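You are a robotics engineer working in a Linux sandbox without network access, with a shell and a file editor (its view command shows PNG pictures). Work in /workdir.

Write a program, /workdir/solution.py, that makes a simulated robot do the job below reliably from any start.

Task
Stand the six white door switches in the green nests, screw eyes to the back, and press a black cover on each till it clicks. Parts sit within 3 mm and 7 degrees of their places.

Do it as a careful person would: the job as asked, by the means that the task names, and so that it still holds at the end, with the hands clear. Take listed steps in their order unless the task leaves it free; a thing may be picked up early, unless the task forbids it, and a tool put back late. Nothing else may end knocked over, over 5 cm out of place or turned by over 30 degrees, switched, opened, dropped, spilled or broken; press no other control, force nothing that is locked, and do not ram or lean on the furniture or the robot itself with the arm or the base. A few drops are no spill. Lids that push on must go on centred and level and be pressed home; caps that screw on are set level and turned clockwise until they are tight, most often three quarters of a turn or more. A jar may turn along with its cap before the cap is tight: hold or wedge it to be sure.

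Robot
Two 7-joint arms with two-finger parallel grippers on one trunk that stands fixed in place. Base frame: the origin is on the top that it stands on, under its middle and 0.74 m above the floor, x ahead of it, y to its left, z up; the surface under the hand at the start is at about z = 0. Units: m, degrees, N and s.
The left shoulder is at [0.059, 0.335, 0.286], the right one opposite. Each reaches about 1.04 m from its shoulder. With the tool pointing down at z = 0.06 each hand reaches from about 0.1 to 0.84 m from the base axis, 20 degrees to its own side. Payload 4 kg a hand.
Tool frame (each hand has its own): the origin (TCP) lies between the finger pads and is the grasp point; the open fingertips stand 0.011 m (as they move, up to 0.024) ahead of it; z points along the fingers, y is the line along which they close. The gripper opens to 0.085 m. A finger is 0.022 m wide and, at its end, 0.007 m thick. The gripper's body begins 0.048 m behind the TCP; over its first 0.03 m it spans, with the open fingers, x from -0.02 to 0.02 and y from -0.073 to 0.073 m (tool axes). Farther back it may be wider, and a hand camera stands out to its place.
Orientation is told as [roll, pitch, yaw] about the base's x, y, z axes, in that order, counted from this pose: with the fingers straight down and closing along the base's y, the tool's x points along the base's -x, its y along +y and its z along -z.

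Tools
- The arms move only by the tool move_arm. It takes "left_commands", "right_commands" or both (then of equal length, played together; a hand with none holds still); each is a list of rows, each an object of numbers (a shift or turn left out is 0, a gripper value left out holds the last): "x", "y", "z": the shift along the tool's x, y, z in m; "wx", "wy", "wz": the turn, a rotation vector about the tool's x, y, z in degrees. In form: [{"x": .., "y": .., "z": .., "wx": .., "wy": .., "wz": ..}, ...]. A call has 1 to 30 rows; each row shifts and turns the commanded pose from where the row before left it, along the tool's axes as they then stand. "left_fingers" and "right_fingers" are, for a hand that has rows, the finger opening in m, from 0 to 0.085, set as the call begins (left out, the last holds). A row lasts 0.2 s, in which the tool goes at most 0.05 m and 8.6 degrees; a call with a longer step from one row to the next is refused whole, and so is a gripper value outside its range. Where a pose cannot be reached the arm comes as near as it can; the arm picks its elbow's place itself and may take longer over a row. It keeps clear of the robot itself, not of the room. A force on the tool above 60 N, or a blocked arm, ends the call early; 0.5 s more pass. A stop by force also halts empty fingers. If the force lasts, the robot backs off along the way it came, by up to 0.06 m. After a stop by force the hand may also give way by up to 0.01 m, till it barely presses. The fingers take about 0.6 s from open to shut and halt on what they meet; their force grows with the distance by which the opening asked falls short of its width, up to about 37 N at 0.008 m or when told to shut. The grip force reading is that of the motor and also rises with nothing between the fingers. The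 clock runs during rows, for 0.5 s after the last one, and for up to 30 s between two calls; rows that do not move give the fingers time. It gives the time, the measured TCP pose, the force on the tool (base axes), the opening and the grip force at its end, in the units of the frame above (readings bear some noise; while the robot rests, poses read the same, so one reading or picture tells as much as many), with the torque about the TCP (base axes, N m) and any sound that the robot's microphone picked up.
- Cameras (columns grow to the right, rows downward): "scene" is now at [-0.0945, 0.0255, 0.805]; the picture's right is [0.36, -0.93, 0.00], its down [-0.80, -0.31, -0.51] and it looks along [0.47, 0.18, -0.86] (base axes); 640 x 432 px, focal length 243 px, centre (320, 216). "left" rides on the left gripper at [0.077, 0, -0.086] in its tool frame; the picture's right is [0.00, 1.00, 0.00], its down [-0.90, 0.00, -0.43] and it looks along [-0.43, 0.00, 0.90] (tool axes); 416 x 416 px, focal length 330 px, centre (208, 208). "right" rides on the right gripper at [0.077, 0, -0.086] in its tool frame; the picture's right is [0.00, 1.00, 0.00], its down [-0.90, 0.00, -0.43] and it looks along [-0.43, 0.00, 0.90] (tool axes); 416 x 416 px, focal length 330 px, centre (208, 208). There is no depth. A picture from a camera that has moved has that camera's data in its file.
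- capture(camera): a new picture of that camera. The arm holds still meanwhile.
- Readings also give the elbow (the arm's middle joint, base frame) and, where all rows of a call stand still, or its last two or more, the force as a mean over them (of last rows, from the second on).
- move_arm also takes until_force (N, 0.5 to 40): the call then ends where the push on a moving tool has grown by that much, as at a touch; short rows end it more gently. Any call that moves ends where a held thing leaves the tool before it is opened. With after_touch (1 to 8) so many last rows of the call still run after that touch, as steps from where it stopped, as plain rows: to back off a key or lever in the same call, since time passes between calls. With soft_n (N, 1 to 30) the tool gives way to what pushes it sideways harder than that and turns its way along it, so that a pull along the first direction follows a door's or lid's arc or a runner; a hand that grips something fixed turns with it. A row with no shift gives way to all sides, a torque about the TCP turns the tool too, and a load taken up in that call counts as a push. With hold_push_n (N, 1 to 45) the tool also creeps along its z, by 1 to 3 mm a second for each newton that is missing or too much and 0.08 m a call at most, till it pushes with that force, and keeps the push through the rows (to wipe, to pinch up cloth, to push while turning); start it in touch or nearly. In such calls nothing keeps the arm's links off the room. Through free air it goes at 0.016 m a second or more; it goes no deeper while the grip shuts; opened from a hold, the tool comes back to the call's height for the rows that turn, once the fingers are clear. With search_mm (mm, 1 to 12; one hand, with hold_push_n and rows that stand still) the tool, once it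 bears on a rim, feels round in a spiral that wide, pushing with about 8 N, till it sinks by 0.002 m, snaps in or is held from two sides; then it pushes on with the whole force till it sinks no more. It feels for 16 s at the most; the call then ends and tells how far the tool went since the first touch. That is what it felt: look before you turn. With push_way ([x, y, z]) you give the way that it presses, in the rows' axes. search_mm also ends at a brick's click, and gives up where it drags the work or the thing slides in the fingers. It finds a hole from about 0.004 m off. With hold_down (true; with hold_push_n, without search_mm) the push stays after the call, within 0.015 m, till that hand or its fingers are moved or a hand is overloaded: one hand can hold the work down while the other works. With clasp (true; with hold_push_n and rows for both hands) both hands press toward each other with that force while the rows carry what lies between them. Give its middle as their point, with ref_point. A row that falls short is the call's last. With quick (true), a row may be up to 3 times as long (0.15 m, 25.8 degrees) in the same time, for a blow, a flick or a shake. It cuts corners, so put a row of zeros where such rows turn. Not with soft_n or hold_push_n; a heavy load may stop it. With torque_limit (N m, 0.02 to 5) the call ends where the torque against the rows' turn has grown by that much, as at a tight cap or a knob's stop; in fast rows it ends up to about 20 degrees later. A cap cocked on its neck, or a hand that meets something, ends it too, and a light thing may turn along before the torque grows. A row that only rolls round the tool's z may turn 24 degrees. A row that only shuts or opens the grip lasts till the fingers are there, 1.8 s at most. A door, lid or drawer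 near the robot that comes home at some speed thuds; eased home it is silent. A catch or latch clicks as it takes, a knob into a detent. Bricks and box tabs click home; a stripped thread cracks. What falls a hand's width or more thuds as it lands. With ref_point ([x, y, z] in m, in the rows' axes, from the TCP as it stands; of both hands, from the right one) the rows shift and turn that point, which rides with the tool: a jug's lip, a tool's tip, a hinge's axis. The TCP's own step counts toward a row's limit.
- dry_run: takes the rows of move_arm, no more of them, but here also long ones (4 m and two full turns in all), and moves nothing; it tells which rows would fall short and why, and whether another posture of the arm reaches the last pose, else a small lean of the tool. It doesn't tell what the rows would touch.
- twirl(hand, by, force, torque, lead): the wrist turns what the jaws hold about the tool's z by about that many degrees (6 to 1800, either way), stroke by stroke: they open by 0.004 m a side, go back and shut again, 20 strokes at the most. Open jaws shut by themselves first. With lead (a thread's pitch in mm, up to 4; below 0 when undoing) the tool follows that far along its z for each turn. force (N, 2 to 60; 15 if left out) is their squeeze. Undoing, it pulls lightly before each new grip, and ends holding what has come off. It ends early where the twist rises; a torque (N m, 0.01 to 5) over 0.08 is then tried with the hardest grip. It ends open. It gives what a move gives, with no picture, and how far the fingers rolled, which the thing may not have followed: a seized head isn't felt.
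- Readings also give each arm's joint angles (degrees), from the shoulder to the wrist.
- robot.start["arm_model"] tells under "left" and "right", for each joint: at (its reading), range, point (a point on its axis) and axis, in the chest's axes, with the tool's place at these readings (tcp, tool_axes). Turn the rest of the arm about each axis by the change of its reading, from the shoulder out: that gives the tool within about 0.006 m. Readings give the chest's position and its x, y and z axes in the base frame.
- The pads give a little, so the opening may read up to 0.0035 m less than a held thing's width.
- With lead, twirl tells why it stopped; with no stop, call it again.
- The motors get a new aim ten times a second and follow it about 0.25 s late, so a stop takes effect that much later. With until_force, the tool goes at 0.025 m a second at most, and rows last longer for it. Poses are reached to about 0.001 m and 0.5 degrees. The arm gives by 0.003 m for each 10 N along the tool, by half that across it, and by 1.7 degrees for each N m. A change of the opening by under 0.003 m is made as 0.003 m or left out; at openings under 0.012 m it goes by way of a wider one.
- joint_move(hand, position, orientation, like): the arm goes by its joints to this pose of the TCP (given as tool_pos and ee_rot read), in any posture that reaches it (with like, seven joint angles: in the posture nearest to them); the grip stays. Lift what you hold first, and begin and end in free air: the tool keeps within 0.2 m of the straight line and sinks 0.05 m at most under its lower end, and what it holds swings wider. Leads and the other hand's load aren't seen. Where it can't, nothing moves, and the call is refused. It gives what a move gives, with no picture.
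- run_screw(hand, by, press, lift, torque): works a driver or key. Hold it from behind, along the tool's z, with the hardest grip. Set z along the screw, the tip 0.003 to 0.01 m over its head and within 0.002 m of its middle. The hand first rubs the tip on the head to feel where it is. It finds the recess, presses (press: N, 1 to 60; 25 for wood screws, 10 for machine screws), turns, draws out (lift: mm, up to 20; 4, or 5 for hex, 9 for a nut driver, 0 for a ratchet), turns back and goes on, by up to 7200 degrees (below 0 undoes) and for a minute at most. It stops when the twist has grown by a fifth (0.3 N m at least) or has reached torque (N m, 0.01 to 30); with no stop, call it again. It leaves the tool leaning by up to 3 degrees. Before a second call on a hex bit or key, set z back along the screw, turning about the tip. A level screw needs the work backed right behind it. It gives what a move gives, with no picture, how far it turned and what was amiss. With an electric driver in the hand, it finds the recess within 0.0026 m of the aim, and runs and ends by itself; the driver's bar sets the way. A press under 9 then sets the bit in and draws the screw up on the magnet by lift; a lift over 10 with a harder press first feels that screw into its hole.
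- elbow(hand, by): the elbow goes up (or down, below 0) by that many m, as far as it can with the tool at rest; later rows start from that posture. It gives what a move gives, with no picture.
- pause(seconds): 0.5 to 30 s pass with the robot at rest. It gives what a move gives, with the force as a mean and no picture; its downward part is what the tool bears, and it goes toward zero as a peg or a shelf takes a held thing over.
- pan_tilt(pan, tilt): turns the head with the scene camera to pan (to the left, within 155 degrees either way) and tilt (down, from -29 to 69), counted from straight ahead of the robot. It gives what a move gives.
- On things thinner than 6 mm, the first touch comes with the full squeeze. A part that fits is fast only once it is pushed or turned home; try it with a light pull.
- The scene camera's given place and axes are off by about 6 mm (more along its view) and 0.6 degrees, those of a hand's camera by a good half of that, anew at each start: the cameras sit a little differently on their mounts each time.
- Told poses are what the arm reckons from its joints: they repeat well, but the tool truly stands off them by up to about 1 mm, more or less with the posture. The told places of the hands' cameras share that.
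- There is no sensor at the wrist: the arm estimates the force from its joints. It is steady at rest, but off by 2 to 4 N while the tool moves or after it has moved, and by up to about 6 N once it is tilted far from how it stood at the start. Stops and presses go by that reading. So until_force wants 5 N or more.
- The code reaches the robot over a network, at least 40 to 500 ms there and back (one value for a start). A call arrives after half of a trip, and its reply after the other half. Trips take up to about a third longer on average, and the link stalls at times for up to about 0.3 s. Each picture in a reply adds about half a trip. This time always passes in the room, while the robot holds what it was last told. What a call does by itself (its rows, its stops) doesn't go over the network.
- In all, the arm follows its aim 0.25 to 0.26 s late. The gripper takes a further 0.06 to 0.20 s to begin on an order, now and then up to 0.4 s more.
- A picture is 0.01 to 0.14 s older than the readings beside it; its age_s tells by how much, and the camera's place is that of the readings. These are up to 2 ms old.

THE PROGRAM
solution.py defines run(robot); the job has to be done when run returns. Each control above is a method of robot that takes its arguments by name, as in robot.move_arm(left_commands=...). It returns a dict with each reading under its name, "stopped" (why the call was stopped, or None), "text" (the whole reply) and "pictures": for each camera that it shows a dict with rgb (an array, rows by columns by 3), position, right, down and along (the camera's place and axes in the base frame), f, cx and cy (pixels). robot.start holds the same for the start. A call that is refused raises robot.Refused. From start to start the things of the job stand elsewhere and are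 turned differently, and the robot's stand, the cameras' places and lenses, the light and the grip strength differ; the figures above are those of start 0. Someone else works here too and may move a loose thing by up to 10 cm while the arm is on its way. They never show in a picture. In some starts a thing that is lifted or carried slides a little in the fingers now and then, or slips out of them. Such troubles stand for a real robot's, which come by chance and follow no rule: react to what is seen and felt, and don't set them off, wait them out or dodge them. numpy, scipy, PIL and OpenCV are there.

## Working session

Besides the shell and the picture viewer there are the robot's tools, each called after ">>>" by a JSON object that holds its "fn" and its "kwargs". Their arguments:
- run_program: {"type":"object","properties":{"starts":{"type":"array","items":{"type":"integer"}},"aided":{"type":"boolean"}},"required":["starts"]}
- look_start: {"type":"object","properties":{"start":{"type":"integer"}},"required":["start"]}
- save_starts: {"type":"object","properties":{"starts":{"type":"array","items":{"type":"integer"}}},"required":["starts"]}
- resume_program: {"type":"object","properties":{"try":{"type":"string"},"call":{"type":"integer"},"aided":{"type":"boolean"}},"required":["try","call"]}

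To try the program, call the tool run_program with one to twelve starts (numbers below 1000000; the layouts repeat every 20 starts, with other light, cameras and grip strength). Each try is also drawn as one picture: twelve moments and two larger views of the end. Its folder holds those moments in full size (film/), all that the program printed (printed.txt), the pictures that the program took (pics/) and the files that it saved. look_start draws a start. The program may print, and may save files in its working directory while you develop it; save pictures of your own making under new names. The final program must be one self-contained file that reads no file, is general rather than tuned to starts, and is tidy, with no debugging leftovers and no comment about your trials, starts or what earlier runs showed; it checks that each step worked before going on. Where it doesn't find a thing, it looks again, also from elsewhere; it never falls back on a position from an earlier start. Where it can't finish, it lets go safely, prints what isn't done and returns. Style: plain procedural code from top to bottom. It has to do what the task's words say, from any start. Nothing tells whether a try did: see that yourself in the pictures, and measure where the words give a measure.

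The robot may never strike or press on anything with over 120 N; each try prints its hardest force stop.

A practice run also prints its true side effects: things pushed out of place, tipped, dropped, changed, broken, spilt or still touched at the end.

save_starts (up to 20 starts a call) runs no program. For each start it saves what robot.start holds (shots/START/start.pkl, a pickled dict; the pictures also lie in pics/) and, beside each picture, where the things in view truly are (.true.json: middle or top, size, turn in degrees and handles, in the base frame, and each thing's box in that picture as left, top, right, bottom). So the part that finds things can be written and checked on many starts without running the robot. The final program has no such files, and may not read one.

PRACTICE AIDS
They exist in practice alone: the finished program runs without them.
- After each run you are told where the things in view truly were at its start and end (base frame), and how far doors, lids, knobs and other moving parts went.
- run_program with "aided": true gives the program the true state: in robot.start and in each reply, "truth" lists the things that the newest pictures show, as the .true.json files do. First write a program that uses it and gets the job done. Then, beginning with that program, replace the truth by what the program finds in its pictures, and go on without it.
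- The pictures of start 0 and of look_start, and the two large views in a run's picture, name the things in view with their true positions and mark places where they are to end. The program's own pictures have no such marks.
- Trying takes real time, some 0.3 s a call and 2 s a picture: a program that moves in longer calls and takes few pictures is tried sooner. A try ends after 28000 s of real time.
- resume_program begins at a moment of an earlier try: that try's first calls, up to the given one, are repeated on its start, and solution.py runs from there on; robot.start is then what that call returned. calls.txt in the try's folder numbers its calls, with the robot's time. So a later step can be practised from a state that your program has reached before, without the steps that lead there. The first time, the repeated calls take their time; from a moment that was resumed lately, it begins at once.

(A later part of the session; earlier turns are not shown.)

>>> {"fn": "run_program", "kwargs": {"starts": [150,151,153,155,157,158], "aided": true}}

```text
start 150: the program ran to its end; ended at 451 s after 330 calls; force stops 0; side effects: none; picture: runs/017_start150/film.png
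truly, at the start (base frame, m): white door switch middle [0.192, -0.061, 0.008], turned 13.0 degrees; white door switch middle [0.192, -0.126, 0.008], turned 1.0 degrees; white door switch middle [0.272, -0.063, 0.008], turned -20.0 degrees; white door switch middle [0.272, -0.126, 0.008], turned -4.0 degrees; white door switch middle [0.352, -0.063, 0.008], turned -20.0 degrees; white door switch middle [0.352, -0.126, 0.008], turned 7.0 degrees; black switch cover middle [0.014, 0.16, 0.008], turned -26.0 degrees; black switch cover middle [0.152, 0.179, 0.008], turned -99.0 degrees; black switch cover middle [0.273, 0.303, 0.008], turned 5.0 degrees; black switch cover middle [0.422, 0.335, 0.008], turned -94.0 degrees; black switch cover middle [0.238, 0.225, 0.008], turned 115.0 degrees; black switch cover middle [0.106, 0.08, 0.008], turned -55.0 degrees; fourth cover tip middle [0.423, 0.349, 0.018], slid to 0.0 (shut 0.0, open 0.004); fifth switch plunger middle [0.355, -0.064, 0.031], slid to 0.0 (shut 0.0, open 0.008); sixth switch plunger middle [0.356, -0.125, 0.031], slid to 0.0 (shut 0.0, open 0.008); leaflet middle [0.54, 0.068, 0.133], turned -100.0 degrees
truly, at the end (base frame, m): white door switch middle [0.238, 0.081, 0.024], turned 0.0 degrees; white door switch middle [0.238, 0.135, 0.024], turned 0.0 degrees; white door switch middle [0.313, 0.135, 0.024], turned 1.0 degrees; white door switch middle [0.313, 0.081, 0.024], turned 0.0 degrees; white door switch middle [0.313, 0.026, 0.024], turned 0.0 degrees; black switch cover middle [0.239, 0.027, 0.041], turned 0.0 degrees; black switch cover middle [0.238, 0.135, 0.041], turned 0.0 degrees; black switch cover middle [0.313, 0.081, 0.041], turned 0.0 degrees; black switch cover middle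 [0.313, 0.135, 0.041], turned 0.0 degrees; black switch cover middle [0.313, 0.026, 0.041], turned 0.0 degrees; black switch cover middle [0.238, 0.081, 0.041], turned 0.0 degrees; leaflet middle [0.487, -0.43, 0.133], turned -90.0 degrees; leaflet middle [0.417, 0.71, 0.133], turned -90.0 degrees; yellow slider middle [0.338, -0.29, 0.008], turned -100.0 degrees; white terminal base middle [0.283, -0.315, 0.014], turned -82.0 degrees; steel spring middle [0.283, -0.255, 0.007], turned -90.0 degrees
truly, parts that move: fourth cover tip slides from 0 (shut) to 4 (open) mm: 0 at the start, 0 to 0 on the way, 0 at the end; fifth switch plunger slides from 0 (shut) to 8 (open) mm: 0 at the start, 0 to 0 on the way, 0 at the end; sixth switch plunger slides from 0 (shut) to 8 (open) mm: 0 at the start, 0 to 0 on the way, 0 at the end; third cover tip slides from 0 (shut) to 4 (open) mm: 0 at the start, 0 to 0 on the way, 0 at the end; second cover tip slides from 0 (shut) to 4 (open) mm: 0 at the start, 0 to 0 on the way, 0 at the end; fifth cover tip slides from 0 (shut) to 4 (open) mm: 0 at the start, 0 to 0 on the way, 0 at the end; sixth cover tip slides from 0 (shut) to 4 (open) mm: 0 at the start, 0 to 0 on the way, 0 at the end; first cover tip slides from 0 (shut) to 4 (open) mm: 0 at the start, 0 to 0 on the way, 0 at the end
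Every nest has its switch.
Every nest has its cover.

start 151: the program ran to its end; ended at 462 s after 325 calls; force stops 0; side effects: none; picture: runs/017_start151/film.png
truly, at the start (base frame, m): white door switch middle [0.242, -0.011, 0.008], turned 13.0 degrees; white door switch middle [0.242, -0.076, 0.008], turned 1.0 degrees; white door switch middle [0.322, -0.013, 0.008], turned -20.0 degrees; white door switch middle [0.322, -0.076, 0.008], turned -4.0 degrees; white door switch middle [0.402, -0.013, 0.008], turned -20.0 degrees; white door switch middle [0.402, -0.076, 0.008], turned 7.0 degrees; black switch cover middle [0.381, 0.391, 0.008], turned -171.0 degrees; black switch cover middle [0.366, 0.278, 0.008], turned -1.0 degrees; black switch cover middle [0.536, 0.383, 0.008], turned -130.0 degrees; black switch cover middle [0.277, 0.283, 0.008], turned 171.0 degrees; black switch cover middle [0.288, 0.396, 0.008], turned 157.0 degrees; black switch cover middle [0.215, 0.106, 0.008], turned 111.0 degrees; fifth switch plunger middle [0.405, -0.014, 0.031], slid to 0.0 (shut 0.0, open 0.008); third switch plunger middle [0.325, -0.014, 0.031], slid to 0.0 (shut 0.0, open 0.008); sixth switch plunger middle [0.406, -0.075, 0.031], slid to 0.0 (shut 0.0, open 0.008); first cover tip middle [0.394, 0.393, 0.018], slid to 0.0 (shut 0.0, open 0.004)
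truly, at the end (base frame, m): white door switch middle [0.289, 0.076, 0.024], turned 0.0 degrees; white door switch middle [0.288, 0.13, 0.024], turned 0.0 degrees; white door switch middle [0.362, 0.184, 0.024], turned 0.0 degrees; white door switch middle [0.363, 0.13, 0.024], turned 0.0 degrees; white door switch middle [0.362, 0.075, 0.024], turned 0.0 degrees; black switch cover middle [0.363, 0.13, 0.041], turned -1.0 degrees; black switch cover middle [0.288, 0.183, 0.041], turned 0.0 degrees; black switch cover middle [0.362, 0.184, 0.041], turned 0.0 degrees; black switch cover middle [0.288, 0.13, 0.041], turned 0.0 degrees; black switch cover middle [0.362, 0.075, 0.041], turned 0.0 degrees; black switch cover middle [0.289, 0.076, 0.041], turned 0.0 degrees; leaflet middle [0.537, -0.38, 0.133], turned -90.0 degrees; leaflet middle [0.467, 0.76, 0.133], turned -90.0 degrees; yellow slider middle [0.388, -0.24, 0.008], turned -100.0 degrees; white terminal base middle [0.333, -0.265, 0.014], turned -82.0 degrees; black plunger middle [0.263, -0.283, 0.035], turned -90.0 degrees
truly, parts that move: fifth switch plunger slides from 0 (shut) to 8 (open) mm: 0 at the start, 0 to 0 on the way, 0 at the end; third switch plunger slides from 0 (shut) to 8 (open) mm: 0 at the start, 0 to 0 on the way, 0 at the end; sixth switch plunger slides from 0 (shut) to 8 (open) mm: 0 at the start, 0 to 7.7 on the way, 0 at the end; first cover tip slides from 0 (shut) to 4 (open) mm: 0 at the start, 0 to 0 on the way, 0 at the end; fifth cover tip slides from 0 (shut) to 4 (open) mm: 0 at the start, 0 to 0 on the way, 0 at the end; third cover tip slides from 0 (shut) to 4 (open) mm: 0 at the start, 0 to 0 on the way, 0 at the end; sixth cover tip slides from 0 (shut)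 to 4 (open) mm: 0 at the start, 0 to 0 on the way, 0 at the end; fourth cover tip slides from 0 (shut) to 4 (open) mm: 0 at the start, 0 to 0 on the way, 0 at the end
Every nest has its switch.
Every nest has its cover.

start 153: the program ran to its end; ended at 513 s after 332 calls; force stops 0; side effects: none; picture: runs/017_start153/film.png
truly, at the start (base frame, m): white door switch middle [0.242, -0.011, 0.008], turned 13.0 degrees; white door switch middle [0.242, -0.076, 0.008], turned 1.0 degrees; white door switch middle [0.322, -0.013, 0.008], turned -20.0 degrees; white door switch middle [0.322, -0.076, 0.008], turned -4.0 degrees; white door switch middle [0.402, -0.013, 0.008], turned -20.0 degrees; white door switch middle [0.402, -0.076, 0.008], turned 7.0 degrees; black switch cover middle [0.204, 0.113, 0.008], turned 19.0 degrees; black switch cover middle [0.347, 0.267, 0.008], turned -67.0 degrees; black switch cover middle [0.188, 0.294, 0.008], turned 157.0 degrees; black switch cover middle [0.32, 0.336, 0.008], turned -161.0 degrees; black switch cover middle [0.432, 0.329, 0.008], turned 148.0 degrees; black switch cover middle [0.408, 0.225, 0.008], turned 101.0 degrees; fifth switch plunger middle [0.405, -0.014, 0.031], slid to 0.0 (shut 0.0, open 0.008); sixth switch plunger middle [0.406, -0.075, 0.031], slid to 0.0 (shut 0.0, open 0.008); leaflet middle [0.599, 0.109, 0.133], turned -96.0 degrees; leaflet middle [0.467, 0.76, 0.133], turned -90.0 degrees
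truly, at the end (base frame, m): white door switch middle [0.288, 0.076, 0.024], turned 0.0 degrees; white door switch middle [0.288, 0.13, 0.024], turned 0.0 degrees; white door switch middle [0.363, 0.185, 0.024], turned 0.0 degrees; white door switch middle [0.362, 0.131, 0.024], turned 1.0 degrees; white door switch middle [0.363, 0.076, 0.024], turned 0.0 degrees; black switch cover middle [0.288, 0.13, 0.041], turned 0.0 degrees; black switch cover middle [0.363, 0.076, 0.041], turned 0.0 degrees; black switch cover middle [0.289, 0.183, 0.041], turned 0.0 degrees; black switch cover middle [0.362, 0.13, 0.041], turned 1.0 degrees; black switch cover middle [0.362, 0.185, 0.041], turned 0.0 degrees; black switch cover middle [0.288, 0.076, 0.041], turned 0.0 degrees; leaflet middle [0.537, -0.38, 0.133], turned -90.0 degrees; leaflet middle [0.467, 0.76, 0.133], turned -90.0 degrees; red push seal middle [0.234, 0.592, 0.018], turned -90.0 degrees; yellow slider middle [0.388, -0.24, 0.008], turned -100.0 degrees; white terminal base middle [0.333, -0.265, 0.014], turned -82.0 degrees
truly, parts that move: fifth switch plunger slides from 0 (shut) to 8 (open) mm: 0 at the start, 0 to 6.9 on the way, 0 at the end; sixth switch plunger slides from 0 (shut) to 8 (open) mm: 0 at the start, 0 to 0 on the way, 0 at the end; fifth cover tip slides from 0 (shut) to 4 (open) mm: 0 at the start, 0 to 0 on the way, 0 at the end; fourth cover tip slides from 0 (shut) to 4 (open) mm: 0 at the start, 0 to 0 on the way, 0 at the end; second cover tip slides from 0 (shut) to 4 (open) mm: 0 at the start, 0 to 0 on the way, 0 at the end; sixth cover tip slides from 0 (shut) to 4 (open) mm: 0 at the start, 0 to 0 on the way, 0 at the end; first cover tip slides from 0 (shut) to 4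 (open) mm: 0 at the start, 0 to 0 on the way, 0 at the end; second switch plunger slides from 0 (shut) to 8 (open) mm: 0 at the start, 0 to 0 on the way, 0 at the end
Every nest has its switch.
Every nest has its cover.

start 155: the program ran to its end; ended at 585 s after 317 calls; force stops 0; side effects: none; picture: runs/017_start155/film.png
truly, at the start (base frame, m): white door switch middle [0.242, -0.011, 0.008], turned 13.0 degrees; white door switch middle [0.242, -0.076, 0.008], turned 1.0 degrees; white door switch middle [0.322, -0.013, 0.008], turned -20.0 degrees; white door switch middle [0.322, -0.076, 0.008], turned -4.0 degrees; white door switch middle [0.402, -0.013, 0.008], turned -20.0 degrees; white door switch middle [0.402, -0.076, 0.008], turned 7.0 degrees; black switch cover middle [0.13, 0.251, 0.008], turned -178.0 degrees; black switch cover middle [0.271, 0.33, 0.008], turned -9.0 degrees; black switch cover middle [0.166, 0.089, 0.008], turned -120.0 degrees; black switch cover middle [0.427, 0.097, 0.008], turned -87.0 degrees; black switch cover middle [0.225, 0.251, 0.008], turned -157.0 degrees; black switch cover middle [0.164, 0.167, 0.008], turned -9.0 degrees; fifth switch plunger middle [0.405, -0.014, 0.031], slid to 0.0 (shut 0.0, open 0.008); sixth switch plunger middle [0.406, -0.075, 0.031], slid to 0.0 (shut 0.0, open 0.008); third switch plunger middle [0.325, -0.014, 0.031], slid to 0.0 (shut 0.0, open 0.008); fourth switch plunger middle [0.326, -0.076, 0.031], slid to 0.0 (shut 0.0, open 0.008)
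truly, at the end (base frame, m): white door switch middle [0.289, 0.077, 0.024], turned 1.0 degrees; white door switch middle [0.362, 0.185, 0.024], turned 0.0 degrees; white door switch middle [0.363, 0.129, 0.024], turned -1.0 degrees; white door switch middle [0.363, 0.076, 0.024], turned 0.0 degrees; black switch cover middle [0.363, 0.076, 0.041], turned 0.0 degrees; black switch cover middle [0.362, 0.185, 0.041], turned 0.0 degrees; black switch cover middle [0.288, 0.13, 0.041], turned 0.0 degrees; black switch cover middle [0.288, 0.077, 0.041], turned 1.0 degrees; black switch cover middle [0.363, 0.129, 0.041], turned -1.0 degrees; black switch cover middle [0.288, 0.184, 0.041], turned 0.0 degrees; leaflet middle [0.537, -0.38, 0.133], turned -90.0 degrees; leaflet middle [0.466, 0.76, 0.133], turned -90.0 degrees; yellow slider middle [0.388, -0.24, 0.008], turned -100.0 degrees; white terminal base middle [0.333, -0.265, 0.014], turned -82.0 degrees; black plunger middle [0.263, -0.283, 0.035], turned -90.0 degrees; steel spring middle [0.333, -0.205, 0.007], turned -90.0 degrees
truly, parts that move: fifth switch plunger slides from 0 (shut) to 8 (open) mm: 0 at the start, 0 to 6.4 on the way, 0 at the end; sixth switch plunger slides from 0 (shut) to 8 (open) mm: 0 at the start, 0 to 0 on the way, 0 at the end; third switch plunger slides from 0 (shut) to 8 (open) mm: 0 at the start, 0 to 0 on the way, 0 at the end; fourth switch plunger slides from 0 (shut) to 8 (open) mm: 0 at the start, 0 to 0 on the way, 0 at the end; second cover tip slides from 0 (shut) to 4 (open) mm: 0 at the start, 0 to 0 on the way, 0 at the end; fourth cover tip slides from 0 (shut) to 4 (open) mm: 0 at the start, 0 to 0 on the way, 0 at the end; sixth cover tip slides from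 0 (shut) to 4 (open) mm: 0 at the start, 0 to 0 on the way, 0 at the end; third cover tip slides from 0 (shut) to 4 (open) mm: 0 at the start, 0 to 0 on the way, 0 at the end
Every nest has its switch.
Every nest has its cover.

start 157: the program ran to its end; ended at 462 s after 334 calls; force stops 0; side effects: none; picture: runs/017_start157/film.png
truly, at the start (base frame, m): white door switch middle [0.192, -0.011, 0.008], turned 13.0 degrees; white door switch middle [0.192, -0.076, 0.008], turned 1.0 degrees; white door switch middle [0.272, -0.013, 0.008], turned -20.0 degrees; white door switch middle [0.272, -0.076, 0.008], turned -4.0 degrees; white door switch middle [0.352, -0.013, 0.008], turned -20.0 degrees; white door switch middle [0.352, -0.076, 0.008], turned 7.0 degrees; black switch cover middle [0.159, 0.357, 0.008], turned -66.0 degrees; black switch cover middle [0.215, 0.262, 0.008], turned 136.0 degrees; black switch cover middle [0.129, 0.13, 0.008], turned -154.0 degrees; black switch cover middle [0.098, 0.206, 0.008], turned -7.0 degrees; black switch cover middle [0.321, 0.277, 0.008], turned -15.0 degrees; black switch cover middle [0.37, 0.413, 0.008], turned -131.0 degrees; leaflet middle [0.493, 0.073, 0.133], turned -90.0 degrees; fifth switch plunger middle [0.355, -0.014, 0.031], slid to 0.0 (shut 0.0, open 0.008); leaflet middle [0.416, 0.76, 0.133], turned -90.0 degrees; sixth switch plunger middle [0.356, -0.075, 0.031], slid to 0.0 (shut 0.0, open 0.008)
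truly, at the end (base frame, m): white door switch middle [0.239, 0.185, 0.024], turned 0.0 degrees; white door switch middle [0.312, 0.13, 0.024], turned 0.0 degrees; white door switch middle [0.238, 0.13, 0.024], turned 0.0 degrees; white door switch middle [0.313, 0.076, 0.024], turned 0.0 degrees; white door switch middle [0.313, 0.185, 0.024], turned 0.0 degrees; black switch cover middle [0.239, 0.077, 0.041], turned 0.0 degrees; black switch cover middle [0.313, 0.076, 0.041], turned 0.0 degrees; black switch cover middle [0.238, 0.13, 0.041], turned 0.0 degrees; black switch cover middle [0.239, 0.185, 0.041], turned 0.0 degrees; black switch cover middle [0.312, 0.13, 0.041], turned 0.0 degrees; black switch cover middle [0.313, 0.185, 0.041], turned 0.0 degrees; leaflet middle [0.487, -0.38, 0.133], turned -90.0 degrees; leaflet middle [0.416, 0.76, 0.133], turned -90.0 degrees; yellow slider middle [0.338, -0.24, 0.008], turned -100.0 degrees; white terminal base middle [0.283, -0.265, 0.014], turned -82.0 degrees; black plunger middle [0.213, -0.283, 0.035], turned -90.0 degrees
truly, parts that move: fifth switch plunger slides from 0 (shut) to 8 (open) mm: 0 at the start, 0 to 0 on the way, 0 at the end; sixth switch plunger slides from 0 (shut) to 8 (open) mm: 0 at the start, 0 to 7.1 on the way, 0 at the end; sixth cover tip slides from 0 (shut) to 4 (open) mm: 0 at the start, 0 to 0 on the way, 0 at the end; fifth cover tip slides from 0 (shut) to 4 (open) mm: 0 at the start, 0 to 0 on the way, 0 at the end; third switch plunger slides from 0 (shut) to 8 (open) mm: 0 at the start, 0 to 0 on the way, 0 at the end; second cover tip slides from 0 (shut) to 4 (open) mm: 0 at the start, 0 to 0 on the way, 0 at the end; third cover tip slides from 0 (shut)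 to 4 (open) mm: 0 at the start, 0 to 0 on the way, 0 at the end; fourth cover tip slides from 0 (shut) to 4 (open) mm: 0 at the start, 0 to 0 on the way, 0 at the end
Every nest has its switch.
Every nest has its cover.

start 158: the program ran to its end; ended at 466 s after 323 calls; force stops 0; side effects: none; picture: runs/017_start158/film.png
truly, at the start (base frame, m): white door switch middle [0.242, -0.011, 0.008], turned 13.0 degrees; white door switch middle [0.242, -0.076, 0.008], turned 1.0 degrees; white door switch middle [0.322, -0.013, 0.008], turned -20.0 degrees; white door switch middle [0.322, -0.076, 0.008], turned -4.0 degrees; white door switch middle [0.402, -0.013, 0.008], turned -20.0 degrees; white door switch middle [0.402, -0.076, 0.008], turned 7.0 degrees; black switch cover middle [0.173, 0.243, 0.008], turned -61.0 degrees; black switch cover middle [0.186, 0.056, 0.008], turned -35.0 degrees; black switch cover middle [0.157, 0.313, 0.008], turned -44.0 degrees; black switch cover middle [0.429, 0.391, 0.008], turned -19.0 degrees; black switch cover middle [0.213, 0.405, 0.008], turned 73.0 degrees; black switch cover middle [0.363, 0.331, 0.008], turned 172.0 degrees; leaflet middle [0.466, 0.76, 0.133], turned -90.0 degrees; fifth switch plunger middle [0.405, -0.014, 0.031], slid to 0.0 (shut 0.0, open 0.008); third switch plunger middle [0.325, -0.014, 0.031], slid to 0.0 (shut 0.0, open 0.008); sixth switch plunger middle [0.406, -0.075, 0.031], slid to 0.0 (shut 0.0, open 0.008)
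truly, at the end (base frame, m): white door switch middle [0.289, 0.076, 0.024], turned 0.0 degrees; white door switch middle [0.289, 0.131, 0.024], turned 0.0 degrees; white door switch middle [0.363, 0.185, 0.024], turned 0.0 degrees; white door switch middle [0.363, 0.13, 0.024], turned 0.0 degrees; white door switch middle [0.363, 0.077, 0.024], turned 0.0 degrees; black switch cover middle [0.289, 0.185, 0.041], turned 0.0 degrees; black switch cover middle [0.289, 0.076, 0.041], turned 0.0 degrees; black switch cover middle [0.289, 0.131, 0.041], turned 0.0 degrees; black switch cover middle [0.363, 0.185, 0.041], turned 0.0 degrees; black switch cover middle [0.363, 0.13, 0.041], turned 0.0 degrees; black switch cover middle [0.363, 0.077, 0.041], turned 0.0 degrees; leaflet middle [0.537, -0.38, 0.133], turned -90.0 degrees; leaflet middle [0.466, 0.76, 0.133], turned -90.0 degrees; yellow slider middle [0.388, -0.24, 0.008], turned -100.0 degrees; white terminal base middle [0.333, -0.265, 0.014], turned -82.0 degrees; black plunger middle [0.263, -0.283, 0.035], turned -90.0 degrees
truly, parts that move: fifth switch plunger slides from 0 (shut) to 8 (open) mm: 0 at the start, 0 to 0 on the way, 0 at the end; third switch plunger slides from 0 (shut) to 8 (open) mm: 0 at the start, 0 to 0 on the way, 0 at the end; sixth switch plunger slides from 0 (shut) to 8 (open) mm: 0 at the start, 0 to 0 on the way, 0 at the end; fifth cover tip slides from 0 (shut) to 4 (open) mm: 0 at the start, 0 to 0 on the way, 0 at the end; fourth cover tip slides from 0 (shut) to 4 (open) mm: 0 at the start, 0 to 0 on the way, 0 at the end; sixth cover tip slides from 0 (shut) to 4 (open) mm: 0 at the start, 0 to 0 on the way, 0 at the end; second cover tip slides from 0 (shut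) to 4 (open) mm: 0 at the start, 0 to 0 on the way, 0 at the end; first cover tip slides from 0 (shut) to 4 (open) mm: 0 at the start, 0 to 0 on the way, 0 at the end
Every nest has its switch.
Every nest has its cover.
```

```bash
cd /workdir; ls; wc -l src/*.py; ls runs | tail -30
```

```text
build.py
geo.py
hm.py
lg.sh
lib0.py
pics
rp.py
runs
sf2.py
sf3.py
sf4.py
sf5.py
sf6.py
shapefit.py
shapes.py
sheet.py
shots
shw.py
solution.py
src
src_008
src_009
src_014
start0
sub.py
t1.py
t_aim.py
t_cal.py
t_drops.py
t_ds.py
t_ev.py
t_hand.py
t_hand2.py
t_hand3.py
t_ih.py
t_ih_dump.py
t_j.py
t_nest.py
t_nest2.py
t_plan.py
t_pre.py
t_pre2.py
t_press.py
t_press2.py
t_rec.py
t_sp.py
t_sp2.py
t_state.py
t_stats.py
t_stock.py
t_stray.py
t_sur.py
t_sur1.py
t_under.py
t_x.py
tri.py
v
zoom.py
  273 src/1_shapes.py
  515 src/2_vision.py
  214 src/3_moves.py
  438 src/4_job.py
   79 src/5_debug.py
   18 src/x_aim.py
   30 src/x_collect.py
   27 src/x_drop.py
   12 src/x_flip.py
 1606 total
011_start120
011_start123
011_start126
011_start128
011_start133
011_start136
012_start120
013_start120
014_start40
014_start41
014_start42
014_start43
014_start44
014_start45
014_start46
014_start47
014_start48
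014_start49
014_start50
014_start51
015_start42
016_start142
016_start144
016_start146
017_start150
017_start151
017_start153
017_start155
017_start157
017_start158
```

```bash
cd /workdir; cat src/1_shapes.py
```

```text
"""Stand six door switches in the nests of the fixture and press a cover on each.

Lengths are in mm and angles in degrees. A pose is a 4 x 4 matrix, in the base frame unless said otherwise.
Things are found by fitting the edges of their known shapes to the pictures of the hand cameras.
"""
import math
from collections import Counter
from contextlib import suppress
from functools import lru_cache
from itertools import cycle, islice, product
from types import SimpleNamespace as Record

import cv2
import numpy as np
from numpy.linalg import inv
from scipy.spatial import KDTree
from scipy.spatial.transform import Rotation


# ---------------------------------------------------------------- poses

def turn(x=0.0, y=0.0, z=0.0):
    return Rotation.from_euler("xyz", [x, y, z], degrees=True).as_matrix()


def frame(place=(0, 0, 0), axes=None):
    pose = np.eye(4)
    pose[:3, 3] = place
    if axes is not None:
        pose[:3, :3] = axes
    return pose


def apply(pose, points):
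    return np.asarray(points, float) @ pose[:3, :3].T + pose[:3, 3]


def raised(pose, by):
    return frame((0, 0, by)) @ pose


def nudge(step):
    """The pose change for a shift and a rotation vector."""
    return frame(step[:3], Rotation.from_rotvec(step[3:], degrees=True).as_matrix())


def gap(start, end):
    """The shift and the rotation vector from one pose to another, in the axes of the first."""
    change = inv(start) @ end
    return np.r_[change[:3, 3], Rotation.from_matrix(change[:3, :3]).as_rotvec(degrees=True)]


def close(one, other, mm, degrees):
    step = gap(one, other)
    return length(step[:3]) <= mm and length(step[3:]) <= degrees


def length(vectors):
    return np.linalg.norm(vectors, axis=-1)


def unit(vectors):
    return vectors / np.maximum(length(vectors), 1e-9)[..., None]


def swing(start, end):
    """The rotation vector that takes one direction to another by the shortest way."""
    axis = np.cross(start, end)
    return unit(axis) * math.degrees(math.atan2(length(axis), np.dot(start, end)))


# ---------------------------------------------------------------- shapes

UP = np.array([0.0, 0.0, 1.0])


def rect(x0, x1, half):
    return np.array([[x0, -half], [x1, -half], [x1, half], [x0, half]], float)


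def arc(x, y, radius, start=0, end=337.5, count=16):
    angles = np.radians(np.linspace(start, end, count))
    return np.c_[x + radius * np.cos(angles), y + radius * np.sin(angles)]


def at_height(outline, z):
    return np.c_[outline, np.full(len(outline), float(z))]


def solid(outline, z0, z1, upper=None, show=("bottom", "top", "side"), skip=lambda a, b: False, hollow=0.0):
    """A convex piece over an anticlockwise outline, hollow from below to some depth.

    An edge is its two ends and the normals of its two faces; show and skip say which edges can be seen in a picture.
    """
    low, high = at_height(outline, z0), at_height(outline if upper is None else upper, z1)
    side = unit(np.cross(np.roll(low, -1, 0) - low, high - low))
    edges = []
    for i in range(len(low)):
        kinds = dict(bottom=(low[i - 1], low[i], -UP, side[i - 1]), top=(high[i - 1], high[i], UP, side[i - 1]),
                     side=(low[i], high[i], side[i - 1], side[i]))
        edges += [kinds[name] for name in show if not skip(*kinds[name][:2])]
    planes = np.r_[np.c_[side, (side * low).sum(1)], [[0, 0, 1, z1], [0, 0, -1, -z0 - hollow]]]
    return Record(edges=edges, planes=[planes], corners=[np.r_[low, high]])


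def rim(outline, z, facing=UP):
    """The outline of a hole in a level face."""
    points = at_height(outline, z)
    return Record(edges=[(points[i - 1], points[i], facing, 0 * UP) for i in range(len(points))], planes=[], corners=[])


def moved(piece, pose):
    axes, place = pose[:3, :3], pose[:3, 3]
    return Record(edges=[(apply(pose, a), apply(pose, b), axes @ m, axes @ n) for a, b, m, n in piece.edges],
                  planes=[np.c_[p[:, :3] @ axes.T, p[:, 3] + p[:, :3] @ axes.T @ place] for p in piece.planes],
                  corners=[apply(pose, corners) for corners in piece.corners])


def shape_of(pieces, spacing):
    """Join pieces into a shape: points along its edges, and its convex bodies as planes and as corners."""
    rows = []
    for a, b, m, n in (edge for piece in pieces for edge in piece.edges):
        count = max(1, round(length(b - a) / spacing))
        rows += [np.r_[a + (b - a) * (i + 0.5) / count, unit(b - a), m, n] for i in range(count)]
    rows = np.array(rows)
    corners = [c for piece in pieces for c in piece.corners]
    return Record(points=rows[:, :3], ways=rows[:, 3:6], normals=(rows[:, 6:9], rows[:, 9:]), corners=corners,
                  planes=[p for piece in pieces for p in piece.planes], hull=np.vstack(corners))


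NESTS = [frame((x, y, 0)) for x in (37, -37) for y in (54, 0, -54)]
PLATE = rect(-71.4, 79.6, 87.5)
PLATE_TOP = 10.0
PIN = solid(arc(23.7, 0, 4.25), 21, 34.3, show=["top"])


def fixture_shape():
    """The origin is on the bench under the middle of the six pockets; x points to the pins that bear the eyes."""
    nest = [solid(rect(-17.8, 17.8, 12), PLATE_TOP, 26, skip=lambda a, b: min(a[0], b[0]) > 0 and a[2] < 25),
            rim(rect(-13.8, 13.8, 8.9), 26),
            solid(rect(17.8, 30, 12), PLATE_TOP, 21, skip=lambda a, b: max(a[0], b[0]) < 19), PIN]
    plate = solid(PLATE, 0, PLATE_TOP, show=["top", "side"])
    return shape_of([plate] + [moved(piece, place) for place in NESTS for piece in nest], 2.0)


def switch_shape():
    """The origin is under the middle of the body; x points to the screw eye and z along the plunger."""
    flange = np.r_[[[-13.2, -8.7]], arc(21.9, 0, 8.7, -90, 90, 13), [[-13.2, 8.7]]]
    return shape_of([
        solid(rect(-11.5, 0.9, 6.8), 0, 24.5, show=["bottom", "side"], skip=lambda a, b: a[0] > 0 and b[2] > 20),
        solid(rect(0.88, 0.9, 6.8), 0, 6.5, show=["side"], skip=lambda a, b: a[0] < 0.89),
        solid(rect(0.9, 3.8, 6.8), 8.2, 24.5, show=[]),
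        solid(rect(3.8, 11.5, 6.8), 6.5, 24.5, show=["bottom", "side"], skip=lambda a, b: a[0] < 4 and b[2] > 20),
        solid(flange, 24.5, 26),
        rim(arc(22.4, 0, 3.5), 26),
        rim(arc(22.4, 0, 3.5), 24.5, -UP),
        rim(rect(4.2, 10.2, 5.2), 6.5, -UP),
        solid(rect(-11.9, 8.9, 7.2), 26, 27.3, show=["top"]),
        solid(arc(-4.6, 0, 2.6), 27.3, 38.5)], 1.0)


def cover_shape():
    """The origin is under the middle; x points to the hole and z along the boot."""
    square_end = np.r_[arc(-20.6, 6.7, 4.2, 90, 180, 5), arc(-20.6, -6.7, 4.2, 180, 270, 5), [[0.4, -10.9], [0.4, 10.9]]]
    round_end = np.r_[[[0.4, -10.9]], arc(14.05, 0, 10.9, -90, 90, 13), [[0.4, 10.9]]]
    return shape_of([
        solid(square_end, 0, 5.6, skip=lambda a, b: min(a[0], b[0]) > 0, hollow=4.5),
        solid(round_end, 0, 6.8, skip=lambda a, b: max(a[0], b[0]) < 1 and a[2] < 1, hollow=4.5),
        rim(np.r_[[[-21.8, -7.9]], arc(14.05, 0, 7.9, -90, 90, 9), [[-21.8, 7.9]]], 0, -UP),
        rim(arc(-13.75, 0, 4.85), 4.5, -UP),
        rim(arc(14.35, 0, 3.75), 4.5, -UP),
        rim(arc(13.95, 0, 4.85), 6.8),
        solid(arc(-13.75, 0, 10.8), 5.6, 9, show=[]),
        solid(arc(-13.75, 0, 10.8), 9, 15.4, arc(-13.75, 0, 5.7), show=["bottom", "side"]),
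        solid(arc(-13.75, 0, 4.95), 15.4, 18.7, show=["top", "side"])], 1.0)


def fingertip(opening):
    """How far the fingertips stand ahead of the TCP."""
    return math.sqrt(57.15 ** 2 - (opening / 2 - 5.5) ** 2) - 32.4


@lru_cache(None)
def pads_shape(opening):
    """The two finger pads, in the tool frame."""
    tip, inner, outer = fingertip(opening), opening / 2 + 0.2, opening / 2 + 6.85
    root = tip - 37.4
    outline = np.r_[[[-10.9, root], [10.9, root]], arc(6, tip - 4.9, 4.9, 0, 90, 4), arc(-6, tip - 4.9, 4.9, 90, 180, 4)]
    pieces = []
    for side in (1, -1):
        pad = solid(outline, *sorted((side * inner, side * outer)),
                    skip=lambda a, b: min(a[0], b[0]) < (10.8 if a[2] == b[2] == side * outer else 0 if a[2] != b[2] else -99))
        seam = side * (inner + 1.5)
        pad.edges.append((np.array([10.9, root, seam]), np.array([10.9, tip - 4.9, seam]), np.eye(3)[0], 0 * UP))
        pieces.append(moved(pad, frame(axes=turn(90))))
    return shape_of(pieces, 1.0)


def finger_pieces(opening):
    """Bodies that enclose the fingers, their links and the palm, in the tool frame."""
    tip, y = fingertip(opening), opening / 2
    knuckle = 60 + 13 * math.sin(opening / 54)
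    outlines = [([(y, tip - 38), (y + 7.2, tip - 38), (y + 7.2, tip), (y, tip)], 11),
                ([(y + 7, tip - 40), (y + 15, tip - 40), (y + 13.5, tip - 6), (y + 7, tip - 6)], 8),
                ([(6, -85), (45, -92), (knuckle, -78), (y + 31, tip - 44), (y + 10, tip - 36), (y, tip - 42)], 20)]
    across = frame(axes=[[0, 0, 1], [1, 0, 0], [0, 1, 0]])
    finger = [moved(solid(np.array(outline, float), -half, half), across) for outline, half in outlines]
    return finger + [moved(piece, frame(axes=turn(z=180))) for piece in finger] + [solid(rect(-20, 20, 26), -100, -48)]


@lru_cache(None)
def fingers_shape(opening):
    return shape_of(finger_pieces(opening), 4.0)


@lru_cache(None)
def hand_points(opening):
    """Points all over the gripper, its cameras and the wrist, in the tool frame."""
    rest = [solid(arc(0, 0, 41), -250, -98), solid(arc(0, 0, 52), -360, -250),
            solid(rect(35, 97, 18), -125, -82), solid(rect(30, 80, 48), -172, -135)]
    fingers = fingers_shape(opening)
    return np.r_[fingers.points, fingers.hull, shape_of(rest, 10.0).points]


# ---------------------------------------------------------------- what is known of the robot and the parts

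DOWN = np.diag([-1.0, 1.0, -1.0])
MOUNT = frame((77, 0, -86), turn(y=-25.5) @ turn(z=90))
SIDE = dict(left=1, right=-1)
SHOULDER = {hand: np.array([60.0, 330.0 * side, 286.0]) for hand, side in SIDE.items()}
WRIST = np.array([0.0, 0.0, -309.0])
PARKING = dict(left=40, right=0)
OPEN = 85
PLAYS = (15, 7)


def grasp(tip, axes, width, play):
    """A way to hold a part: the pose of the tool in the part's frame when the fingertips end at tip."""
    return Record(pose=frame(tip - axes[:, 2] * fingertip(width), axes), width=width, opening=round(width + play))


def fitting_grasps(leans, tip_x, tip_z, width):
    """Grasps that close along a part's y, with the wrist leaning along its x and the camera on either side."""
    return [grasp(np.array([tip_x(lean), 0, tip_z + 11 * abs(math.sin(math.radians(lean)))]),
                  turn(y=lean) @ DOWN @ turn(z=flip), width, play) for play, flip, lean in product(PLAYS, (0, 180), leans)]


FIXTURE = fixture_shape()
BRIGHT_SPOTS = shape_of([solid(rect(-69, -59.4, 35.5), 9, PLATE_TOP)] + [moved(PIN, nest) for nest in NESTS]
                        + [solid(arc(x, y, 4.2), PLATE_TOP, 14) for x, y in product((-62.4, 70.6), (-80.5, 80.5))], 10.0)
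NEST_TOP = shape_of([solid(rect(-10, 26, 6), 35, 36)], 10.0)

# level: how many parts a nest holds with this one; shade: the range of its brightness in a picture;
# seat: its pose in the nest; hover: the height over that at which it is still free to move sideways;
# rests: how it can lie on the bench, the usual way first; releases: tilts from which it settles in the usual way;
# fitting: grasps to fit it with; pinches: middle, axis and width of the pairs of faces by which it can be shifted.
SWITCH = Record(name="switch", level=1, shade=(60, math.inf), shape=switch_shape(), middle=np.array([2.0, 0, 17]),
                seat=frame((0.4, 0, PLATE_TOP)), hover=21,
                rests=[turn(y=43), turn(y=-94), turn(x=95), turn(x=-95), turn(y=160)],
                releases=[turn(y=43), turn(y=5), turn(y=65)],
                fitting=fitting_grasps((-15, -24, -33, -43, -5), lambda lean: 0.5, 17.8, 17.6),
                pinches=[((0.5, 0, 25), 1, 17.6), ((-9, 0, 25), 1, 17.6), ((14, 0, 25), 1, 17.6), ((8.7, 0, 25), 0, 43.8),
                         ((-5, 0, 5), 1, 13.6), ((0, 0, 12), 0, 23)])
COVER = Record(name="cover", level=2, shade=(0, 110), shape=cover_shape(), middle=np.array([-2.0, 0, 6]),
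               seat=frame((9.2, 0, 33)), hover=19,
               rests=[turn(), turn(x=100), turn(x=-100), turn(y=162)],
               releases=[turn(), turn(x=25), turn(x=-25), turn(y=58), turn(y=-58)],
               fitting=fitting_grasps((0, -10, 10), lambda lean: -3 - 0.15 * lean, 1.4, 22.4),
               pinches=[((-3, 0, 4), 1, 22.4), ((0, 0, 4), 0, 50), ((-14, 0, 4), 1, 22.4), ((10, 0, 4), 1, 22.4)])

job = Record()
```

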